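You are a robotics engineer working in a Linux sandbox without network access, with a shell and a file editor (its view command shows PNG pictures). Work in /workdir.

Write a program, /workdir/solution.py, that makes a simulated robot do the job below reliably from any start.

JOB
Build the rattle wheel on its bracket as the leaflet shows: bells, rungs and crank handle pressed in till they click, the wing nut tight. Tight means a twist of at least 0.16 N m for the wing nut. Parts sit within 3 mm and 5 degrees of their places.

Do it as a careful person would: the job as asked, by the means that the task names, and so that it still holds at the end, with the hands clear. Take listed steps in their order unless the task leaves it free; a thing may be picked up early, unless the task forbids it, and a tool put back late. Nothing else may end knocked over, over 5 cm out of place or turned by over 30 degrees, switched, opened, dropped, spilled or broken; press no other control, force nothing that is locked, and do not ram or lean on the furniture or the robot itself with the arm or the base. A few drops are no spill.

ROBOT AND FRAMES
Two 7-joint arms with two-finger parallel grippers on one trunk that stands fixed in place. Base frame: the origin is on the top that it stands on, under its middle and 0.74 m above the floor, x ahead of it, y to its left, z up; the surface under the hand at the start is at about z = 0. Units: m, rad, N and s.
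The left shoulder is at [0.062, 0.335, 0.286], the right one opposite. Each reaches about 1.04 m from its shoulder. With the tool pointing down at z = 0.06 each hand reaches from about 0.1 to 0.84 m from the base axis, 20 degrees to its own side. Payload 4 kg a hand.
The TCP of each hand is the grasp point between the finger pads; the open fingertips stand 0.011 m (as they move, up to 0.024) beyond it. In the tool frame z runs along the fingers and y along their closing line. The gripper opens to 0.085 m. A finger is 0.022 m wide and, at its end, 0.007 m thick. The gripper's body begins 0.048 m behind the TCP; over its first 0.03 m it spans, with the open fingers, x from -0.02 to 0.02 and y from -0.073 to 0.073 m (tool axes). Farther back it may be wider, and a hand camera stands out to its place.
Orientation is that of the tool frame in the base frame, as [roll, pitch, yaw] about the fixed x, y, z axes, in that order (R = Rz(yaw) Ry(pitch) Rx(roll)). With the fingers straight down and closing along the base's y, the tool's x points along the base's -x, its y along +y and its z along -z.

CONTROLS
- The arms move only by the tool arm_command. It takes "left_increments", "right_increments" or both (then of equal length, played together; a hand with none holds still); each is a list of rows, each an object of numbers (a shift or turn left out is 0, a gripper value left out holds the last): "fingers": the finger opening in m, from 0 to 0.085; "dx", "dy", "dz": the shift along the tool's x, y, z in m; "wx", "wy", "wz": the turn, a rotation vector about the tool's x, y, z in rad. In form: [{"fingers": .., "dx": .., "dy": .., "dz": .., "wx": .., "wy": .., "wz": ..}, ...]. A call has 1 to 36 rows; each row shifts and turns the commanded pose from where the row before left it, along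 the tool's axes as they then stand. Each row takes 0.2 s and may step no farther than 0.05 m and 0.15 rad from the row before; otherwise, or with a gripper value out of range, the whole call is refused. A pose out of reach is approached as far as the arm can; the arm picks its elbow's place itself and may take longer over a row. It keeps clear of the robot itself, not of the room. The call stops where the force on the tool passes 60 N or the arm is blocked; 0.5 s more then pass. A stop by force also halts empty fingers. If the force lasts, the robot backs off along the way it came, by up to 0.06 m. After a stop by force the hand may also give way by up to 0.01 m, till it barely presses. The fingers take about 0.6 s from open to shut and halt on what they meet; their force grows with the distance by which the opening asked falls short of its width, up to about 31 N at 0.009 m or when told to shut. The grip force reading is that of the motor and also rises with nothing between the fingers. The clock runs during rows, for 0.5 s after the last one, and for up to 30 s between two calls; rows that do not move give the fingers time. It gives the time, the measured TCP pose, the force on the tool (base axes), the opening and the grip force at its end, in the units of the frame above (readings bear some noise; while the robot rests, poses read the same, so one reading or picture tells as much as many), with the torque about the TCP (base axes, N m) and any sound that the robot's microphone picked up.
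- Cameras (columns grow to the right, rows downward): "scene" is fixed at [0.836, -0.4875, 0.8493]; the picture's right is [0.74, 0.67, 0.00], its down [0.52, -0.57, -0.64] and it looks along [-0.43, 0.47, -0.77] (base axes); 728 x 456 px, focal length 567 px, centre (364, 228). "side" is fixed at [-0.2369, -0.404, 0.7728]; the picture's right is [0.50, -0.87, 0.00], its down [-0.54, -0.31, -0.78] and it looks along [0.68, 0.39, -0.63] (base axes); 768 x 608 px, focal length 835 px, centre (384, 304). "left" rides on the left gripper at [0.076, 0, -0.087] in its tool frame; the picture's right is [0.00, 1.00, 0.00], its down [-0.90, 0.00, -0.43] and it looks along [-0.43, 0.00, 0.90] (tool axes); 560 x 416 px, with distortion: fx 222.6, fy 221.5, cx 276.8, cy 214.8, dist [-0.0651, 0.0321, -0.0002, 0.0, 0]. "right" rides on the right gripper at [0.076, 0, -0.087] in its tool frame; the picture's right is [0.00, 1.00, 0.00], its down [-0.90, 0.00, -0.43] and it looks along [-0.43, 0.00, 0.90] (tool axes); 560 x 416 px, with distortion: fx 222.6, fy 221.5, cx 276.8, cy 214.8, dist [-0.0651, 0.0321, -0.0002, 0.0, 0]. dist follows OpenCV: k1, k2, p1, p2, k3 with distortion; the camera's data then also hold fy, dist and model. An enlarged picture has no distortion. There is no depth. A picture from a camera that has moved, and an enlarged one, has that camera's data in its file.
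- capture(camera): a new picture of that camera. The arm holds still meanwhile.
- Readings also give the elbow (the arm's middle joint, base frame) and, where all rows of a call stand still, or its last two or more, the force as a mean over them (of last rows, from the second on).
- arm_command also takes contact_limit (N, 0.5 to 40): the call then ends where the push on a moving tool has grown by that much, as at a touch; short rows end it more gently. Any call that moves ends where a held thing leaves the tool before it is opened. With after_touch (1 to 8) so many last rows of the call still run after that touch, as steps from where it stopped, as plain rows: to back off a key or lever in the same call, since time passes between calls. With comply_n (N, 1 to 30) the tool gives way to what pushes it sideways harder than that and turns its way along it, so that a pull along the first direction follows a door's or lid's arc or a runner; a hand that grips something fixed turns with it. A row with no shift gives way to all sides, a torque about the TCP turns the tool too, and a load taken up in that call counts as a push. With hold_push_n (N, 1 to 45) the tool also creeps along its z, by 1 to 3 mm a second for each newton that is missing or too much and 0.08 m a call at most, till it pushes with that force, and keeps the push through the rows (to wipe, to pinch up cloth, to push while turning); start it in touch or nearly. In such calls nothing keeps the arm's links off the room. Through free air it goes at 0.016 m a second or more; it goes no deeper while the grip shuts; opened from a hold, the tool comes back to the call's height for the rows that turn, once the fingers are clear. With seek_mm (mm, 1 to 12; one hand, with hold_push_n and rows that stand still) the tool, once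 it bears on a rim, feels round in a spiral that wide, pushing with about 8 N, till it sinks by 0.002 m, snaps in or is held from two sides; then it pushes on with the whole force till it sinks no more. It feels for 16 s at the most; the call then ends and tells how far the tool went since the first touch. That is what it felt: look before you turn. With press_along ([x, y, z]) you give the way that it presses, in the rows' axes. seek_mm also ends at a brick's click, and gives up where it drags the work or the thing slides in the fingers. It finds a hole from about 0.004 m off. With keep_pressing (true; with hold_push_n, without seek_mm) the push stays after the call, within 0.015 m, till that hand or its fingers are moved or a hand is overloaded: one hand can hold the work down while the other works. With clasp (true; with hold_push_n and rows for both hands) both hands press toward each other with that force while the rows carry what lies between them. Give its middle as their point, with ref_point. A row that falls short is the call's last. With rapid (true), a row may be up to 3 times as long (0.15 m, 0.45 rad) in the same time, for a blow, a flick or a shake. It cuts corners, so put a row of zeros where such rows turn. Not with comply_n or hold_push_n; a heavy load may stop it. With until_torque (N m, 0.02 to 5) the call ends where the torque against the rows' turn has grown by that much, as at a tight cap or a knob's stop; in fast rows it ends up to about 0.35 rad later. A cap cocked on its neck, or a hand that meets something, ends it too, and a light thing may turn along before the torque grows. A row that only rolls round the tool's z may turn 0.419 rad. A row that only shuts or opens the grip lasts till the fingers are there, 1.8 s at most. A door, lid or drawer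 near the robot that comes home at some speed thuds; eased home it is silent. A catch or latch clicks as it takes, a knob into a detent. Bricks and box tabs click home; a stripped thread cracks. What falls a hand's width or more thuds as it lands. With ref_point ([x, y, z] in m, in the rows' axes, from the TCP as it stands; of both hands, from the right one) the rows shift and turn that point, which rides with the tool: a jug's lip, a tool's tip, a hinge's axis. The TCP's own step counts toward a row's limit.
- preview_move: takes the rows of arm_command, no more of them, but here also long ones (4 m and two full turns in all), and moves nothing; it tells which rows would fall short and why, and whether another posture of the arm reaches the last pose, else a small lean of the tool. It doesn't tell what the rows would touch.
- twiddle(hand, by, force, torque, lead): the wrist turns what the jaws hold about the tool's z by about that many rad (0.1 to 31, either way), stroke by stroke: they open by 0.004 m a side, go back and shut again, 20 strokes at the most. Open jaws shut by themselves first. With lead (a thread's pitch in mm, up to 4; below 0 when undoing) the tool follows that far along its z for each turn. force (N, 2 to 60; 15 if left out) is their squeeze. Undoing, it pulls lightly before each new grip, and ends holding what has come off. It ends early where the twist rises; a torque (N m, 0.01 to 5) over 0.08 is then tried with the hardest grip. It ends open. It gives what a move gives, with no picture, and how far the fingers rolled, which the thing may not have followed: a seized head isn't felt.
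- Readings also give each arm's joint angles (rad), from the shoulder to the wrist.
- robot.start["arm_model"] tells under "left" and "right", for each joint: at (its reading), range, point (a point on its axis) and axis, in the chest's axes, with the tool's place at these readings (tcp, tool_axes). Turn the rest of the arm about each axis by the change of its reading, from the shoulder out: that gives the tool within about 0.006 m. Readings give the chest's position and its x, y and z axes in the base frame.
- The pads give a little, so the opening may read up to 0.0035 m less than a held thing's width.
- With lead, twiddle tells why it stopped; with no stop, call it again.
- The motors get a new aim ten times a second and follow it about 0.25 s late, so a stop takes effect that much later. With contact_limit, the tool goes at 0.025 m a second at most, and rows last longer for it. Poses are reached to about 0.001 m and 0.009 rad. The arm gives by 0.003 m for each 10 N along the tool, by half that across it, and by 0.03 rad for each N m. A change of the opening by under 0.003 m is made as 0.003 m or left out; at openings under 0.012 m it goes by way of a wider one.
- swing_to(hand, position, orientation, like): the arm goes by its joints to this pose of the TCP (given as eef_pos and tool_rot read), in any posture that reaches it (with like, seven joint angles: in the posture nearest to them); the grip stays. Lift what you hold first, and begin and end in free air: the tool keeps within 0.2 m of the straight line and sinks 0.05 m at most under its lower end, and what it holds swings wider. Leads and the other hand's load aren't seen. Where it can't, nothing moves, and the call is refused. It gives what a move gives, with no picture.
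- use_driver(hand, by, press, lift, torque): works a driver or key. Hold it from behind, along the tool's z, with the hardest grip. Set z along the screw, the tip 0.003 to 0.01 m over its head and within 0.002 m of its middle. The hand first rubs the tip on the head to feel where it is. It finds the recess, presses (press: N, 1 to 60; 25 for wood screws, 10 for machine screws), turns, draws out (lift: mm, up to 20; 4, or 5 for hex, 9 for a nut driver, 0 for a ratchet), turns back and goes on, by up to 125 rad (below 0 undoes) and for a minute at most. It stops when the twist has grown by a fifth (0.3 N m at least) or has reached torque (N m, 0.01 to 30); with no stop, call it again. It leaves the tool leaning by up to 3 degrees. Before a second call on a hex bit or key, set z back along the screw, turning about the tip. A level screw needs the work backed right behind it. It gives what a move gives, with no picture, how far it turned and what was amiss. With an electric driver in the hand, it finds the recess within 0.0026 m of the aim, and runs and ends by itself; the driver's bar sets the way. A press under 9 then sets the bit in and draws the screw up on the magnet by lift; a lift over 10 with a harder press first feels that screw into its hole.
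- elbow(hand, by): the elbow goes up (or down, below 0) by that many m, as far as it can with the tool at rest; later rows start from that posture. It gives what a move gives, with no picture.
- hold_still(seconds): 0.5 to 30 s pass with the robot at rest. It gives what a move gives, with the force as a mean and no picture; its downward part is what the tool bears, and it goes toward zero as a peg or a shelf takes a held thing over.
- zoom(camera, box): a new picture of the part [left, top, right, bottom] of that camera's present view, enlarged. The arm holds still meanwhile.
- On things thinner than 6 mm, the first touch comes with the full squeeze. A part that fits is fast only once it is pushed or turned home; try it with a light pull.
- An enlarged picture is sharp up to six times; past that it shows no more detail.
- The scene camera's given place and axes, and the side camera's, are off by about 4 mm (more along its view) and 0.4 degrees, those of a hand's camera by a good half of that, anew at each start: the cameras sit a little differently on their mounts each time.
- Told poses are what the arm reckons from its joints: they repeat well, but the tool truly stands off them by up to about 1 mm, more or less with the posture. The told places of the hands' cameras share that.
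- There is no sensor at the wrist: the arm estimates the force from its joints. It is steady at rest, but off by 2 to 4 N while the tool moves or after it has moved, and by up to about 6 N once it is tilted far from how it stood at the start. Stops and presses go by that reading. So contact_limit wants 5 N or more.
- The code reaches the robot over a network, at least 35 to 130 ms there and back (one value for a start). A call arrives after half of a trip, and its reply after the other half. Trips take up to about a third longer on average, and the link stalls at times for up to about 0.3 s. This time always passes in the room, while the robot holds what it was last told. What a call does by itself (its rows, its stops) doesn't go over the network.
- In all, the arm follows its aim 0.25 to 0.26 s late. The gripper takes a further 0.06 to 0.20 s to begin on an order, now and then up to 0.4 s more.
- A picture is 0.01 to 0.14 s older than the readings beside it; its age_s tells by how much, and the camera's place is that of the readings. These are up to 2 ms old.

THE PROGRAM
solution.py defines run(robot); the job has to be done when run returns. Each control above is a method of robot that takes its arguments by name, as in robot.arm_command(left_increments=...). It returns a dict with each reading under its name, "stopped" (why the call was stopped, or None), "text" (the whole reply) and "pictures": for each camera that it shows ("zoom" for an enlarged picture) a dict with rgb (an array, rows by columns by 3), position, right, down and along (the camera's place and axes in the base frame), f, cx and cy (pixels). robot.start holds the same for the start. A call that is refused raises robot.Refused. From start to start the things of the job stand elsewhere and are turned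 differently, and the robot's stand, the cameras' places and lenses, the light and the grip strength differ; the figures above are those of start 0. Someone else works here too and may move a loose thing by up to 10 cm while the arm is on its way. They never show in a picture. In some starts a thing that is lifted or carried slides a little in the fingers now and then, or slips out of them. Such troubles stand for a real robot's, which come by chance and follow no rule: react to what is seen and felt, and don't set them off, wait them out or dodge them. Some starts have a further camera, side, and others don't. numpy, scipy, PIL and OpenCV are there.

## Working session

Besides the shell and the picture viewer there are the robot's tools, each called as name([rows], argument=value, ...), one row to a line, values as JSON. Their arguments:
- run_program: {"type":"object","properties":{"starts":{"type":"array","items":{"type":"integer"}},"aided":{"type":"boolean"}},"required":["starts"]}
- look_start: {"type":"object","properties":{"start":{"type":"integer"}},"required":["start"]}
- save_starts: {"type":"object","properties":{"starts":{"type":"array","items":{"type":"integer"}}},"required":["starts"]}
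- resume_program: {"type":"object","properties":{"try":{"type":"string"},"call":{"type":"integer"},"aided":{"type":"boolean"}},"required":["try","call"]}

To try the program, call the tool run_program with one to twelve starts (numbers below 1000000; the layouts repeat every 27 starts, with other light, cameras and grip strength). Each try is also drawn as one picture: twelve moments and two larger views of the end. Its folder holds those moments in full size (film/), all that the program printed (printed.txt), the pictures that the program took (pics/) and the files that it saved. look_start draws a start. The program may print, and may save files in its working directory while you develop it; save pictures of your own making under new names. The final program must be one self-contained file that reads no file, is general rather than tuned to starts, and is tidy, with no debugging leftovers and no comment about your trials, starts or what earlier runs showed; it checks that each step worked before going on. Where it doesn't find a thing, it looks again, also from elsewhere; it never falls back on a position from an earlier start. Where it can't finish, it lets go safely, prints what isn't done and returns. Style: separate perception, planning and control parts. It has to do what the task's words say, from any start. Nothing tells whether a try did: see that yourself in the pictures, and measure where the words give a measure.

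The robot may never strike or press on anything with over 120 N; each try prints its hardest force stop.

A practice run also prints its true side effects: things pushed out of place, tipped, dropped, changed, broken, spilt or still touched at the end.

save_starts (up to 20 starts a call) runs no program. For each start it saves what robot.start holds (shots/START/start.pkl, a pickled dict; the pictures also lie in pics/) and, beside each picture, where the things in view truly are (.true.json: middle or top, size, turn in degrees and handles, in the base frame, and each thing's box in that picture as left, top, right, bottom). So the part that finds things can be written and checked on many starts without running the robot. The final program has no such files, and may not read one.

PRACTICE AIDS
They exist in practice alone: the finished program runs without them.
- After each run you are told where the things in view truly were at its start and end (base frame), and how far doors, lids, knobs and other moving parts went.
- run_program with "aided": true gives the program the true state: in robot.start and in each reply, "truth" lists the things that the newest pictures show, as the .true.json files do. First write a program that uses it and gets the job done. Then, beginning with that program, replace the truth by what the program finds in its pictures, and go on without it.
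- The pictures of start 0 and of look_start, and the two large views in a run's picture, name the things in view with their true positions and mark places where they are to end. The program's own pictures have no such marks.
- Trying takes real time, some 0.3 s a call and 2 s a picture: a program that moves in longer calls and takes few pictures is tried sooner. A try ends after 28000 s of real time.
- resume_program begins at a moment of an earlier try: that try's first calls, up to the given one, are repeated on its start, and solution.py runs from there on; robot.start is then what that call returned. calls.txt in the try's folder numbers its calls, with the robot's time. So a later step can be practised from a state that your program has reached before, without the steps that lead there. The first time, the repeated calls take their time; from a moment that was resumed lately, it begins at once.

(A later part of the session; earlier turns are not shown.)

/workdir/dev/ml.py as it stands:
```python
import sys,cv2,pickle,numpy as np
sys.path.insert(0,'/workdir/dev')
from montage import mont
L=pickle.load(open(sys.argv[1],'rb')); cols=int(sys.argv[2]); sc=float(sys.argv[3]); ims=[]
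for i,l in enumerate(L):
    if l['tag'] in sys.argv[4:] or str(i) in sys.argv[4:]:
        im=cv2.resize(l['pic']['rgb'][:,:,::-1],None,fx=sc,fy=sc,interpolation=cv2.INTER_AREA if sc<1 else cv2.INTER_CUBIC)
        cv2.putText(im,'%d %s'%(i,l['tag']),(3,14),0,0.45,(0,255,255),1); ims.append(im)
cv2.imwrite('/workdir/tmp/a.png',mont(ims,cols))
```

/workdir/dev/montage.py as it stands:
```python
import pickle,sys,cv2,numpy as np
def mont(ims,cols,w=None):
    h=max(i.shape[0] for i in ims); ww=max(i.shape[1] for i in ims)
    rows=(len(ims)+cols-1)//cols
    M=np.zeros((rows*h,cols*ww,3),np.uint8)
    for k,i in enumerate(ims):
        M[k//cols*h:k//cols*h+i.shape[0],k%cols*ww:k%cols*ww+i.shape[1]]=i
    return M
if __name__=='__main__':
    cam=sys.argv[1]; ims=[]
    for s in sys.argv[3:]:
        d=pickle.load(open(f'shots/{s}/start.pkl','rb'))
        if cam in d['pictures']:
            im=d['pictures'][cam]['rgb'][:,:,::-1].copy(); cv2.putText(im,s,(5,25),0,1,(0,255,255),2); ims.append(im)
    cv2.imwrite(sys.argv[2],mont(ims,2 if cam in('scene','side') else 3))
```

View /workdir/tmp/a.png

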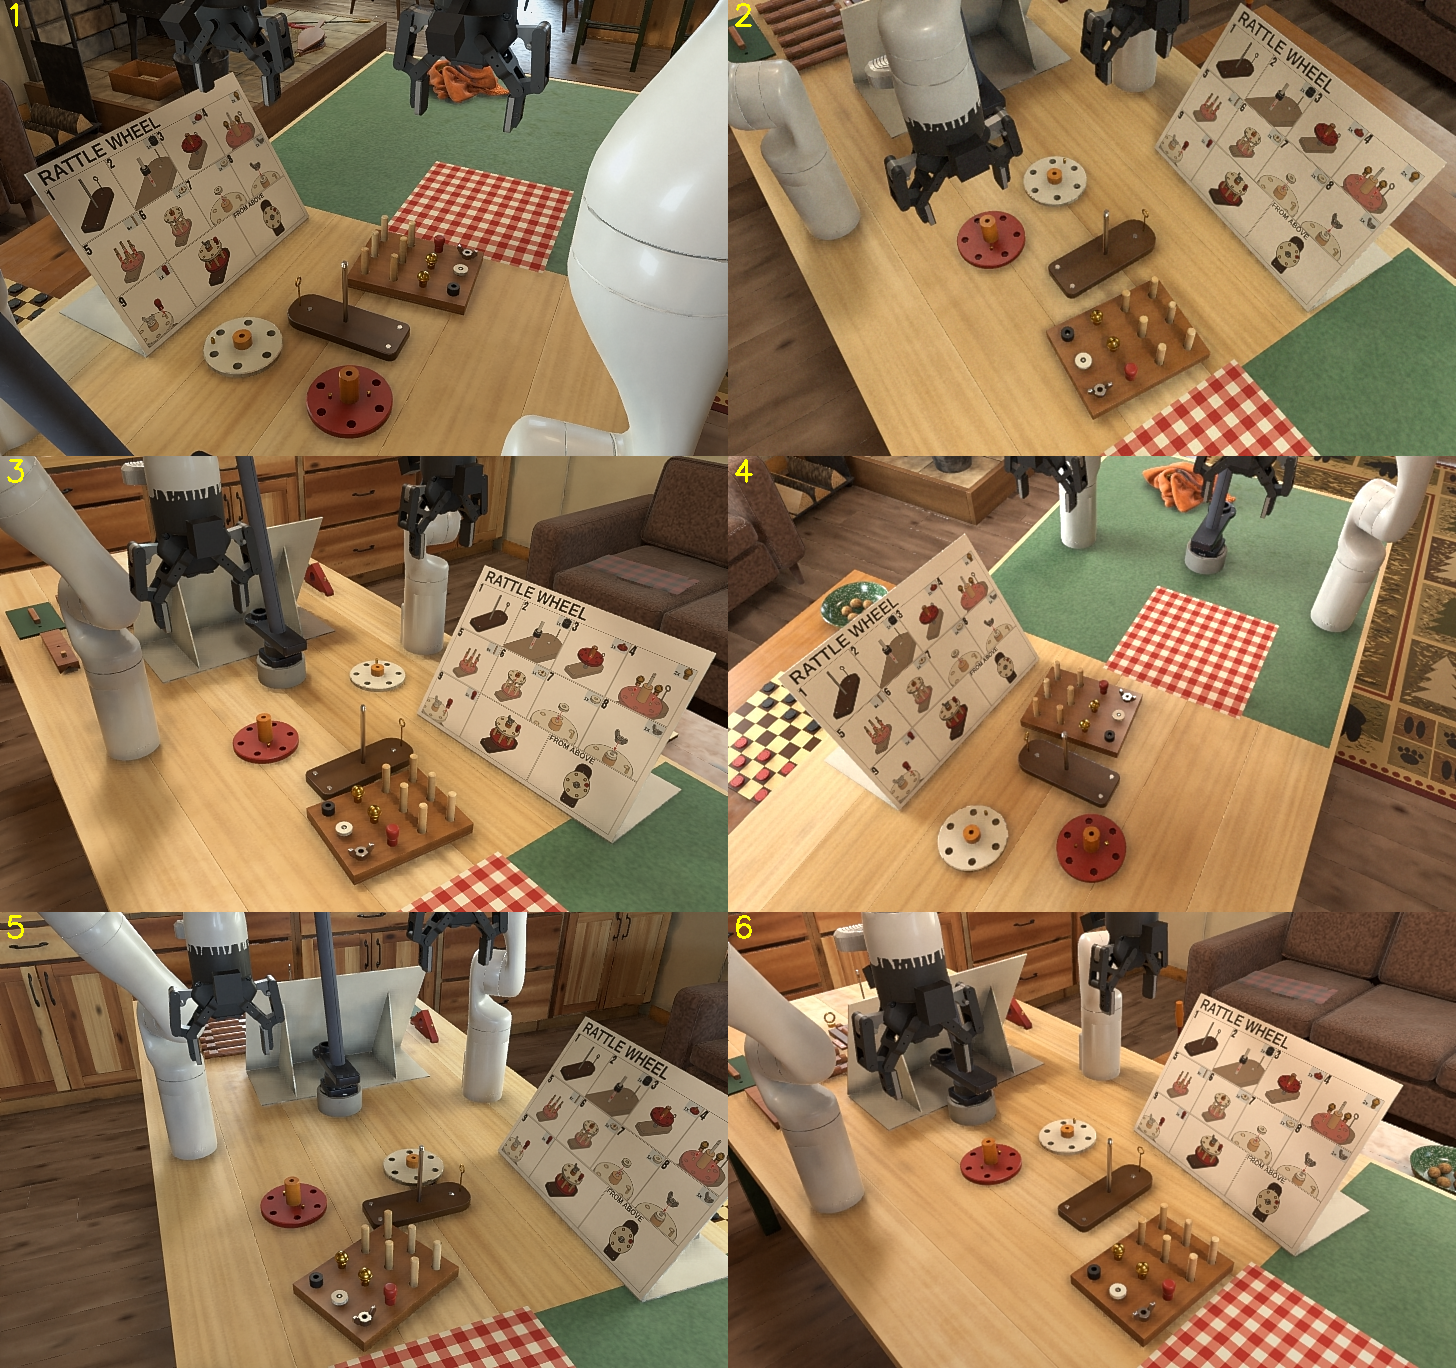

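View /workdir/tmp/b.png

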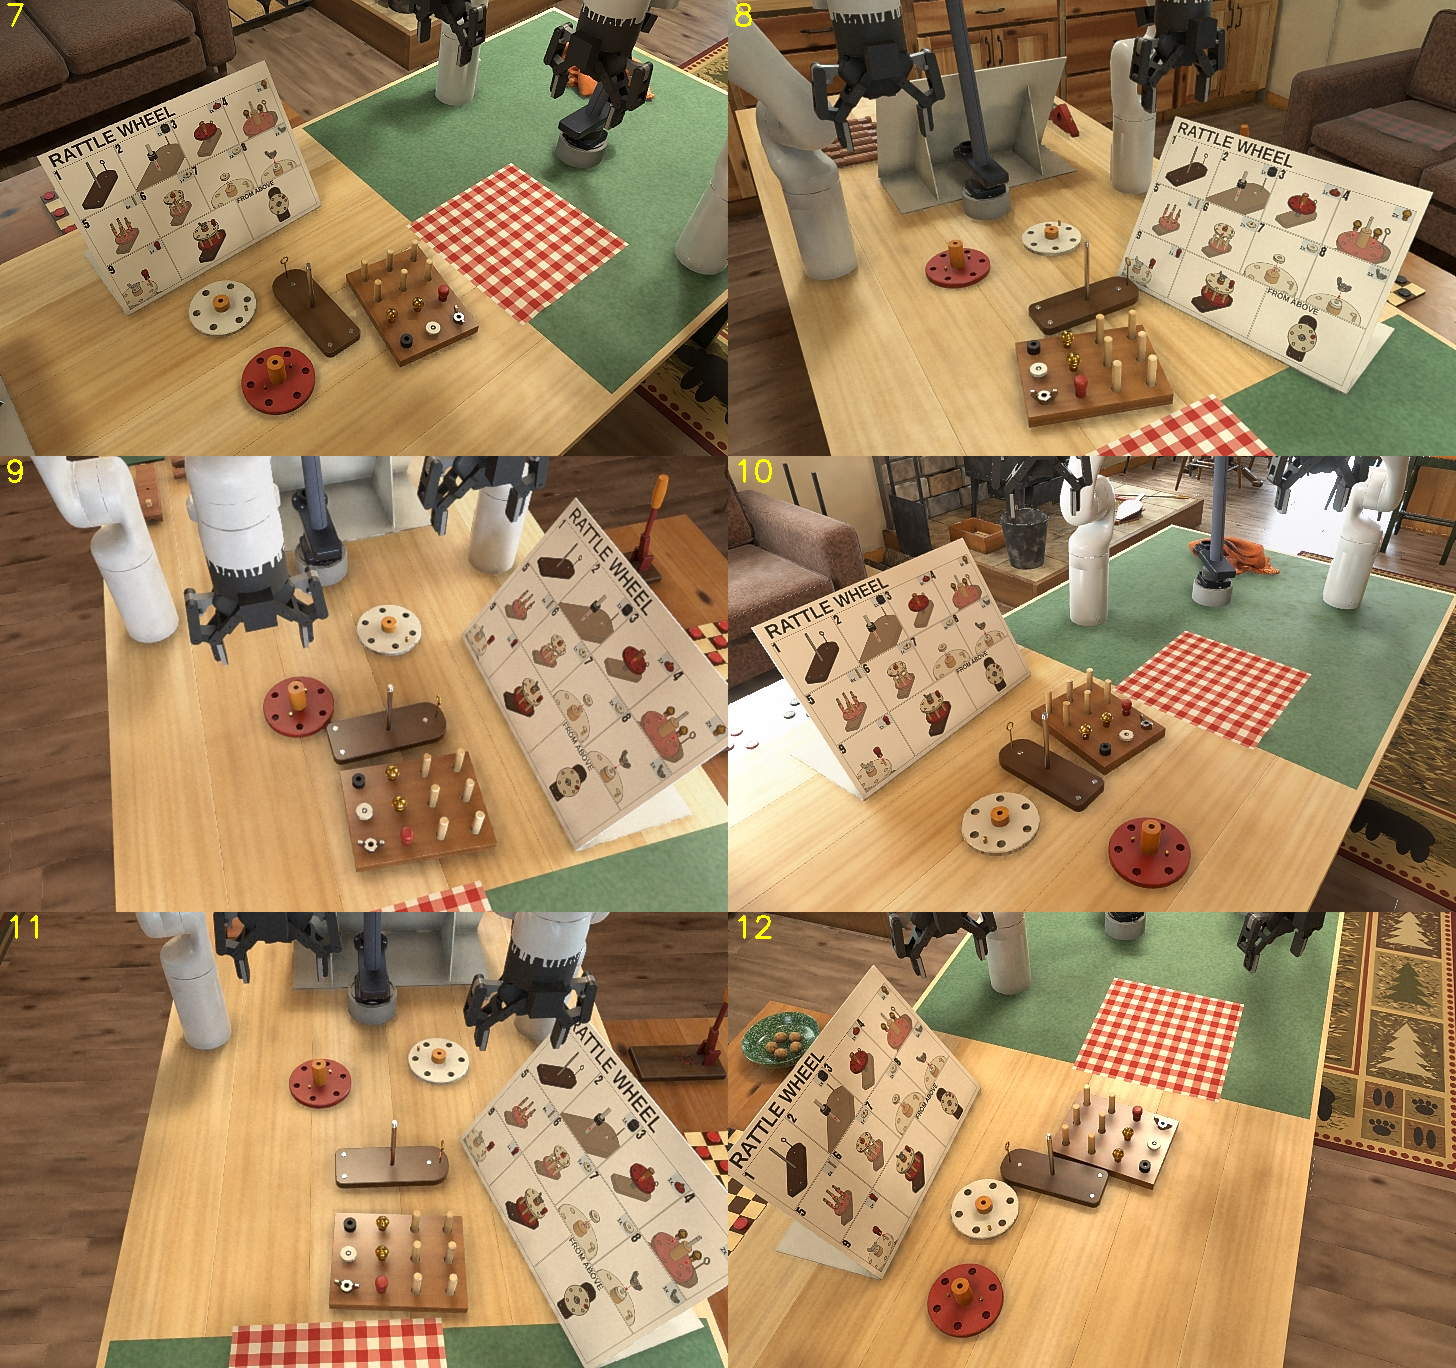

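```bash
cd /workdir; python3 - <<'E'
import json,pickle,glob,numpy as np
for s in range(14):
    t=json.load(open(glob.glob(f'shots/{s}/pics/*scene*.true.json')[0]))['things']
    d=pickle.load(open(f'shots/{s}/start.pkl','rb'))
    o=f'{s:2d} '
    for n in('hub disc','cover disc','parts holder','rattle wheel leaflet'):
        x=[a for a in t if a['name']==n]
        o+= ('%s (%.2f,%.2f,%d) '%(n[:3],*x[0]['centre'][:2],x[0]['yaw'])) if x else n[:3]+' ? '
    o+='L %s R %s chest %s'%(np.round(d['left_eef_pos'],2),np.round(d['right_eef_pos'],2),np.round(d['chest position'],2))
    o+=' z0 %.3f'%[a for a in t if a['name']=='parts holder'][0]['foot_top_z'][0]
    print(o)
    print('    scene',np.round(d['pictures']['scene']['position'],2),d['pictures']['scene']['rgb'].shape,round(d['pictures']['scene']['f']), 'side',np.round(d['pictures']['side']['position'],2), d['pictures']['right']['f'])
print(d.keys()); print(d['arm_model']); print({k:v for k,v in d['pictures']['right'].items() if k!='rgb'})
E
```

```text
 0 hub (0.29,-0.12,114) cov (0.20,0.10,-44) par (0.56,-0.09,4) rat (0.43,0.33,0) L [0.45 0.08 0.31] R [ 0.3  -0.23  0.41] chest [-0.    0.    0.29] z0 0.000
    scene [ 0.84 -0.49  0.85] (456, 728, 3) 567 side [-0.24 -0.4   0.77] 222.6Traceback (most recent call last):
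  File "<stdin>", line 10, in <module>
IndexError: list index out of range
```

```bash
cd /workdir; python3 - <<'E'
import json,pickle,glob,numpy as np
for s in range(14):
    t=sum([json.load(open(f))['things'] for f in glob.glob(f'shots/{s}/pics/*.true.json')],[])
    d=pickle.load(open(f'shots/{s}/start.pkl','rb'))
    o=f'{s:2d} '
    for n in('hub disc','cover disc','parts holder','rattle wheel leaflet'):
        x=[a for a in t if a['name']==n]
        o+= ('%s (%.2f,%.2f,%d) '%(n[:3],*x[0]['centre'][:2],x[0]['yaw'])) if x else n[:3]+' ? '
    o+='L %s R %s'%(np.round(d['left_eef_pos'],2),np.round(d['right_eef_pos'],2))
    print(o, [a['foot_top_z'][0] for a in t if a['name']=='hub disc'][0], d['chest position'])
    print('    scene',np.round(d['pictures']['scene']['position'],2),d['pictures']['scene']['rgb'].shape,round(d['pictures']['scene']['f']), 'side',np.round(d['pictures']['side']['position'],2), d['pictures']['right']['f'], sorted(set(a['name'] for a in t))[:0])
print(d.keys()); print(d['arm_model']); print({k:v for k,v in d['pictures']['right'].items() if k!='rgb'})
E
```

```text
 0 hub (0.29,-0.12,114) cov (0.20,0.10,-44) par (0.56,-0.09,4) rat (0.43,0.33,0) L [0.45 0.08 0.31] R [ 0.3  -0.23  0.41] 0.0 [-0.0, 0.0001, 0.2859]
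    scene [ 0.84 -0.49  0.85] (456, 728, 3) 567 side [-0.24 -0.4   0.77] 222.6 []
 1 hub (0.28,-0.05,89) cov (0.30,0.13,84) par ? rat (0.44,0.33,-5) L [0.35 0.13 0.39] R [ 0.34 -0.15  0.42] 0.0 [0.0001, -0.0, 0.2857]
    scene [-0.22 -0.31  0.68] (456, 728, 3) 626 side [ 0.83 -0.49  0.8 ] 222.6 []
 2 hub (0.26,-0.12,-57) cov (0.21,0.04,93) par (0.55,-0.05,-6) rat (0.46,0.32,-3) L [0.37 0.08 0.36] R [ 0.42 -0.2   0.33] 0.0 [-0.0, -0.0001, 0.2859]
    scene [ 0.87 -0.34  0.88] (456, 728, 3) 626 side [-0.21 -0.24  0.81] 222.6 []
 3 hub (0.19,-0.14,134) cov (0.12,0.16,117) par (0.48,-0.08,-5) rat (0.48,0.25,3) L [0.36 0.1  0.37] R [ 0.37 -0.27  0.36] 0.0 [-0.0001, 0.0001, 0.2859]
    scene [ 1.03 -0.5   0.67] (456, 728, 3) 626 side [-0.22 -0.49  0.84] 222.6 []
 4 hub (0.81,0.09,-88) cov (0.88,-0.09,153) par (0.56,-0.05,-174) rat (0.68,-0.31,175) L [0.36 0.11 0.41] R [ 0.41 -0.2   0.35] 0.0 [-0.0001, 0.0002, 0.2859]
    scene [1.15 0.25 0.89] (456, 728, 3) 553 side [0.15 0.49 0.73] 222.6 []
 5 hub (0.32,-0.19,-6) cov (0.29,0.06,105) par (0.55,-0.12,25) rat (0.51,0.33,-2) L [0.37 0.07 0.42] R [ 0.38 -0.27  0.33] 0.0 [0.0, -0.0, 0.2858]
    scene [ 1.16 -0.35  0.67] (456, 728, 3) 613 side [ 1.5  -1.04  1.05] 222.6 []
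 6 hub (0.18,-0.08,-104) cov (0.21,0.08,89) par (0.57,-0.07,-1) rat (0.51,0.26,-10) L [0.37 0.09 0.34] R [ 0.38 -0.27  0.35] 0.0 [-0.0002, 0.0002, 0.2858]
    scene [ 0.93 -0.54  0.68] (456, 728, 3) 574 side [-0.33 -0.19  0.68] 222.6 []
 7 hub (0.82,0.06,-22) cov (0.82,-0.12,101) par (0.56,0.08,169) rat ? L [0.34 0.17 0.37] R [ 0.37 -0.09  0.36] 0.0 [0.0001, 0.0001, 0.2858]
    scene [1.02 0.54 0.89] (456, 728, 3) 626 side [0.11 0.56 0.79] 222.6 []
 8 hub (0.19,-0.13,-103) cov (0.18,0.06,102) par (0.55,-0.06,-18) rat (0.53,0.26,18) L [0.44 0.14 0.35] R [ 0.38 -0.26  0.36] 0.0 [-0.0, 0.0001, 0.2857]
    scene [ 1.12 -0.4   0.66] (456, 728, 3) 626 side [ 1.85 -0.12  1.02] 222.6 []
 9 hub (0.31,-0.11,-69) cov (0.19,0.08,-2) par (0.54,0.01,-5) rat (0.45,0.30,2) L [0.35 0.13 0.37] R [ 0.43 -0.15  0.31] 0.0 [-0.0001, 0.0, 0.2859]
    scene [ 0.91 -0.16  0.85] (456, 728, 3) 626 side [-0.09 -0.36  0.85] 222.6 []
10 hub (0.77,-0.34,-156) cov (0.69,-0.55,-60) par (0.48,-0.37,124) rat (0.39,-0.69,139) L [ 0.46 -0.04  0.39] R [ 0.41 -0.45  0.38] 0.0 [0.0001, 0.0, 0.2857]
    scene [ 1.27 -0.5   0.66] (456, 728, 3) 561 side [ 1.89 -0.61  1.05] 222.6 []
11 hub (0.21,-0.11,103) cov (0.16,0.12,-154) par (0.57,0.01,-4) rat (0.52,0.29,17) L [0.43 0.16 0.33] R [ 0.35 -0.13  0.38] 0.0 [0.0, 0.0002, 0.2859]
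    scene [ 0.98 -0.05  0.88] (456, 728, 3) 626 side [ 1.39 -0.48  1.44] 222.6 []
12 hub (0.73,-0.69,-155) cov (0.60,-0.60,-40) par ? rat (0.42,-0.72,137) L [ 0.54 -0.04  0.29] R [ 0.38 -0.52  0.34] 0.0 [-0.0, -0.0002, 0.286]
    scene [ 1.14 -0.67  0.91] (456, 728, 3) 610 side [ 0.57 -1.12  0.72] 222.6 []
13 hub (0.30,0.03,141) cov (0.11,0.16,-149) par ? rat (0.51,0.32,0) L [0.36 0.11 0.37] R [ 0.34 -0.16  0.41] 0.0 [0.0001, 0.0001, 0.2858]
    scene [ 0.98 -0.39  0.85] (456, 728, 3) 626 side [-0.32 -0.33  0.85] 222.6 []
dict_keys(['stopped', 'text', 'clock', 'left_eef_pos', 'left_tool_rot', 'left_ft_force', 'left_torque', 'left_finger_gap', 'left_grip_force', 'left_joint angles', 'left_elbow', 'right_eef_pos', 'right_tool_rot', 'right_ft_force', 'right_torque', 'right_finger_gap', 'right_grip_force', 'right_joint angles', 'right_elbow', 'chest position', 'chest axes', 'pictures', 'arm_model'])
{'left': {'at': [0.2351, 0.15656, -0.46304, 1.49941, 0.07016, 1.5022, 2.44521], 'range': [[-3.05433, 3.05433], [-2.19911, 2.19911], [-3.05433, 3.05433], [0.03491, 2.53073], [-3.05433, 3.05433], [-2.04204, 2.04204], [-3.05433, 3.05433]], 'point': [[0.06, 0.33, -0.1283], [0.0613, 0.3352, 0.0], [0.0946, 0.3338, 0.2078], [0.1225, 0.3213, 0.4161], [0.2777, 0.1827, 0.4022], [0.3585, 0.1147, 0.395], [0.3584, 0.1146, 0.2275]], 'axis': [[0.0, 0.0, -1.0], [0.2329, 0.9725, 0.0], [0.1516, -0.0363, 0.9878], [0.6375, 0.7673, -0.0696], [0.7643, -0.6412, -0.0687], [0.6428, 0.7661, 0.0002], [0.0001, 0.0002, -1.0]], 'slides': [False, False, False, False, False, False, False], 'tcp': [0.3585, 0.1146, 0.0855], 'tool_axes': [[-1.0, 0.0017, -0.0001], [0.0017, 1.0, 0.0002], [0.0001, 0.0002, -1.0]]}, 'right': {'at': [0.31259, 0.03787, -0.23597, 1.49069, 0.0082, 1.6146, 2.59234], 'range': [[-3.05433, 3.05433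], [-2.19911, 2.19911], [-3.05433, 3.05433], [0.03491, 2.53073], [-3.05433, 3.05433], [-2.04204, 2.04204], [-3.05433, 3.05433]], 'point': [[0.06, -0.33, -0.1283], [0.0617, -0.3351, 0.0], [0.0712, -0.3387, 0.2103], [0.0754, -0.3308, 0.4206], [0.2499, -0.2169, 0.4297], [0.3401, -0.1617, 0.4342], [0.3399, -0.1615, 0.2668]], 'axis': [[0.0, 0.0, 1.0], [-0.3074, 0.9516, 0.0], [-0.036, -0.0116, -0.9993], [-0.5212, 0.8534, 0.0088], [-0.8528, -0.5204, -0.0434], [-0.5209, 0.8536, 0.0006], [0.0006, -0.0003, 1.0]], 'slides': [False, False, False, False, False, False, False], 'tcp': [0.3398, -0.1614, 0.1247], 'tool_axes': [[-1.0, 0.0014, 0.0006], [0.0014, 1.0, 0.0003], [-0.0006, 0.0003, -1.0]]}}
{'position': array([ 0.2631, -0.1611,  0.498 ]), 'right': array([7.e-04, 1.e+00, 7.e-04]), 'down': array([ 0.9027, -0.001 ,  0.4302]), 'along': array([ 4.302e-01,  3.000e-04, -9.027e-01]), 'f': 222.6, 'cx': 276.8, 'cy': 214.8, 'fy': 221.5, 'dist': array([-0.0651,  0.0321, -0.0002,  0.    ,  0.    ]), 'model': 'radial', 'age_s': 0.018}
```

```bash
cd /workdir; python3 - <<'E'
import pickle
for r in('005','007','008','004'):
    try: L=pickle.load(open(f'runs/{r}_start0/log.pkl','rb'))
    except Exception as e: print(r,e); continue
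    print(r,' '.join('%d:%s'%(i,l['tag']) for i,l in enumerate(L)))
E
grep -n -i "preview" -r runs/*/calls.txt runs/*/printed.txt | head; sed -n 1,12p runs/007_start0/calls.txt | cut -c1-250
```

```text
005 0:hub 1:hubtop 2:hub 3:hubtop 4:hub 5:hubtop 6:hub 7:hubtop 8:hub 9:hubtop 10:hub 11:hub 12:hub 13:cover 14:covertop 15:cover 16:covertop 17:cover 18:covertop 19:cover 20:covertop 21:bracket 22:axle 23:bracket 24:axle 25:bracket 26:axle 27:bracket 28:axle 29:bracket 30:axle 31:axle spacer 32:axle spacer 33:axle spacer 34:nylon washer 35:nylon washer 36:nylon washer 37:wing nut 38:wing nut 39:wing nut 40:crank handle 41:crank handle 42:crank handle 43:brass bell 44:brass bell 45:brass bell 46:spool rung 47:spool rung 48:spool rung 49:holder 50:holder 51:holder 52:axle spacer 53:nylon washer 54:wing nut 55:crank handle 56:brass bell 57:spool rung 58:axle spacer 59:nylon washer 60:wing nut 61:crank handle 62:brass bell 63:spool rung 64:axle spacer 65:nylon washer 66:wing nut 67:crank handle 68:brass bell 69:spool rung
007 0:picked 1:over 2:down 3:spacer 4:hub disc 5:hub disc 6:hub disc 7:picked 8:over 9:hub disc 10:picked 11:over 12:pushed 13:hub disc 14:picked 15:over 16:pushed 17:hub disc 18:picked 19:over 20:pushed 21:hub disc 22:picked 23:over 24:pushed 25:hub disc 26:picked 27:over 28:pushed 29:hub disc 30:picked 31:over 32:pushed 33:hub disc 34:picked 35:over 36:pushed 37:hub disc 38:picked 39:over 40:pushed 41:hub disc
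008 0:hub disc 1:picked 2:hub disc 3:cover disc 4:cover disc 5:picked 6:over 7:down 8:cover disc 9:picked 10:over 11:washer 12:picked 13:over 14:on 15:turned
004 0:fing 1:fing 2:fing 3:fing 4:fing 5:fing 6:fing
runs/003_start0/calls.txt:4:4 4.3 s preview_move
runs/003_start0/calls.txt:5:5 4.4 s preview_move
1 5.4 s arm_command
2 8.6 s arm_command
3 10.4 s arm_command
4 12.2 s arm_command
5 13.4 s arm_command
6 13.6 s zoom
7 15.4 s arm_command
8 17.0 s arm_command
9 19.2 s arm_command
10 20.4 s arm_command
11 20.5 s zoom
12 27.2 s arm_command
```

```bash
cd /workdir; cat dev/x2.py | head -40; cut -c1-700 runs/003_start0/printed.txt | head -40; python3 dev/ml.py runs/005_start0/log.pkl 3 0.9 37 38 39 54 60 66 55 56 22
```

```text
def run(robot):
    b=Bot(robot); h='right'
    p0,R0=Pof(b.last,h),Rof(b.last,h)
    P=np.array([0.42,-0.1,0.2]); R=down(-0.5)
    def rep(tag):
        r=b.last
        print('%-12s'%tag,'err',np.round((Pof(r,h)-P)*1e3,1),'mrad',np.round(Rot.from_matrix(Rof(r,h)@R.T).as_rotvec()*1e3,0),'F',r[h+'_ft_force'],r[h+'_joint angles'],r['clock'])
    b.cmd(h,b.rows(h,P,R)); rep('move')
    for i in range(3):
        b.cmd(h,[dict(dx=0.)]); rep('zero')
    b.last=robot.hold_still(seconds=2); rep('hold')
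    b.last=robot.hold_still(seconds=2); rep('hold')
    for ax in 'xyz':
      for i in range(5):
        d=np.zeros(3); d['xyz'.index(ax)]=0.0002; P=P+R@d
        b.cmd(h,[{'d'+ax:0.0002}]); rep('step'+ax)
    for i in range(4):
        w=np.array([0.003,0,0]); R=R@Rot.from_rotvec(w).as_matrix()
        b.cmd(h,[{'wx':0.003}]); rep('wx')
    for i in range(6):
        P=P+R@[0,0,0.01]
        b.cmd(h,[{'dz':0.002}]*5); rep('down10')
    for i in range(3):
        P=P+R@[0,0,-0.02]
        b.cmd(h,[{'dz':-0.02}]); rep('up20')
    for i in range(6):
        P=P+R@[0,0,0.01]
        b.cmd(h,[{'dz':0.002}]*5,contact_limit=6); rep('down10cl')
    for i in range(4):
        R=R@Rot.from_rotvec([0,0,0.5]).as_matrix()
        b.cmd(h,[{'wz':0.125}]*4); rep('wz')
    for g in (0.04,0.03,0.02,0.018,0.01,0.0,0.02):
        b.cmd(h,[{'fingers':g}]); print(g,b.last[h+'_finger_gap'],b.last[h+'_grip_force'],b.last['clock'])
        b.look(h,Pof(b.last,h)+R@[0,0,0.01],0.06,'fing')
    print(b.last['text'])
    print('.'*3000)
    b.save()
/workdir/runs/003_start0 ['.link', 'solution.py', 'printed.txt', 'pics'] ['Refused', 'start']
move left [0.3  0.33 0.42] err mm [ 0.1  0.5 -0.3] mrad [ 1.6 -3.  -1.6] F [0.2, -1.0, 0.8] gap 0.0852 None t 2.4 real 1.9 []
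clock: 2.4
left_eef_pos: [0.3001, 0.3305, 0.4197]
left_tool_rot: [3.14, 0.003, 3.14]
left_ft_force: [0.2, -1.0, 0.8]
left_torque: [0.17, -0.01, 0.19]
left_finger_gap: 0.0852
left_grip_force: 0.1
left_joint angles: [0.36, -0.194, 0.276, 1.663, 0.054, 1.662, 3.06]
left_elbow: [-0.012, 0.363, 0.6992]
right_eef_pos: [0.3003, -0.2267, 0.4089]
right_tool_rot: [-3.141, 0.0, -3.141]
right_ft_force: [0.1, 0.0, 0.1]
right_torque: [0.01, 0.03, -0.03]
right_finger_gap: 0.0852
right_grip_force: 0.1
right_joint angles: [1.48, -0.243, 0.812, 1.669, 0.176, 1.641, 2.47]
right_elbow: [0.0589, -0.4269, 0.6949]
left joints allow a turn about the tool's z of: [0.0, -6.283]
chest position: [-0.0, 0.0001, 0.2859]
chest axes: [[1.0, 0.0, 0.0], [0.0, 1.0, 0.0], [0.0, 0.0, 1.0]]
move right [ 0.288 -0.125  0.25 ] err mm [ 0.1  0.2 -1. ] mrad [-5.6  2.   0.4] F [1.5, 0.5, -0.7] gap 0.0852 None t 4.0 real 1.2 []
taken dict_keys(['stopped', 'text', 'taken', 'truth', 'pictures']) {'position': array([ 0.2116, -0.1251,  0.3367]), 'right': array([-6.0e-04,  1.0e+00, -2.8e-03]), 'down': array([0.9023, 0.0018, 0.4312]), 'along': array([ 0.4312, -0.0023, -0.9023]), 'f': 222.6, 'cx': 276.8, 'cy': 214.8, 'fy': 221.5, 'dist': array([-0.0651,  0.0321, -0.0002,  0.    ,  0.    ]), 'model': 'radial', 'age_s': 0.099}
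every row is in reach
{'stopped': None, 'text': 'every row is in reach', 'every row is in reach': '', 'truth': [{'name': 'axle spacer', 'centre': [0.511, -0.167, 0.027], 'size': [0.02, 0.019, 0.014], 'yaw': -86.0, 'tilt': 0, 'foot_top_z': [0.02, 0.034]}, {'name': 'hub disc', 'centre': [0.288, -0.125, 0.029], 'size': [0.116, 0.116, 0.058], 'yaw': 114.0, 'tilt': 0, 'foot_top_z': [0.0, 0.058]}, {'name': 'cover disc', 'centre': [0.199, 0.105, 0.013], 'size': [0.115, 0.116, 0.026], 'yaw': -44.0, 'tilt': 0, 'foot_top_z': [0.0, 0.026]}, {'name': 'nylon washer', 'centre': [0.561, -0.164, 0.029], 'size': [0.024, 0.023, 0.006], 'yaw': -86.0, 'tilt': 0, 'foot_top_z': [0.026, 0.032]}, {'name': 'spool rung', 'centre': [0.504,
move right [ 0.288 -0.125  0.16 ] err mm [ 0.4 -0.7  0.5] mrad [-1.6 -2.  -1.6] F [0.3, 0.6, 0.2] gap 0.0852 None t 5.6 real 0.9 []
move right [ 0.288 -0.125  0.16 ] err mm [-0.4  0.3  0.2] mrad [ 6.6  4.  -1.6] F [0.3, 0.4, 0.6] gap 0.0852 None t 6.4 real 0.7 []
[1.393, 0.257, 0.812, 2.187, -0.272, 0.792, 2.737]
look hub [186, 123, 364, 255] 3.07 times; it has an f, cx and cy of its own real 0.5
move right [ 0.288 -0.125  0.16 ] err mm [0.1 0.  0.1] mrad [-1.1 -4.   0.6] F [1.8, 0.2, -0.3] gap 0.0852 None t 8.7 real 1.5 []
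move right [ 0.288 -0.125  0.16 ] err mm [-0.3  0.3 -0.1] mrad [-1.8 -3.3 -0.4] F [1.8, 0.1, -0.5] gap 0.0852 None t 9.6 real 0.6 []
[0.4, 0.241, -0.396, 2.155, 0.138, 0.766, 3.058]
look hub [187, 122, 366, 255] 3.04 times; it has an f, cx and cy of its own real 0.5
move right [ 0.288 -0.125  0.16 ] err mm [ 1.5 -0.1  0.2] mrad [8.9 3.9 0.6] F [0.6, -0.2, -0.2] gap 0.0852 None t 11.6 real 1.2 []
move right [ 0.288 -0.125  0.16 ] err mm [-0.7  0.  -0.5] mrad [-2.   0.5  0.6] F [0.3, -0.1, -0.1] gap 0.0852 None t 12.4 real 0.7 []
[-0.239, 0.752, -1.52, 2.138, 0.852, 1.136, 3.03]
look hub [186, 122, 365, 255] 3.04 times; it has an f, cx and cy of its own real 0.5
move right [ 0.288 -0.125  0.16 ] err mm [-2.2 -0.2 -0.2] mrad [  -0.4   -2.5 -138.4] F [2.3, 0.9, -1.7] gap 0.0852 None t 14.4 real 1.3 []
move right [ 0.288 -0.125  0.16 ] err mm [-3.8  0.3 -0.1] mrad [  -1.1   -3.2 -138.4] F [2.1, 0.8, -1.7] gap 0.0852 None t 15.2 real 0.5 []
```

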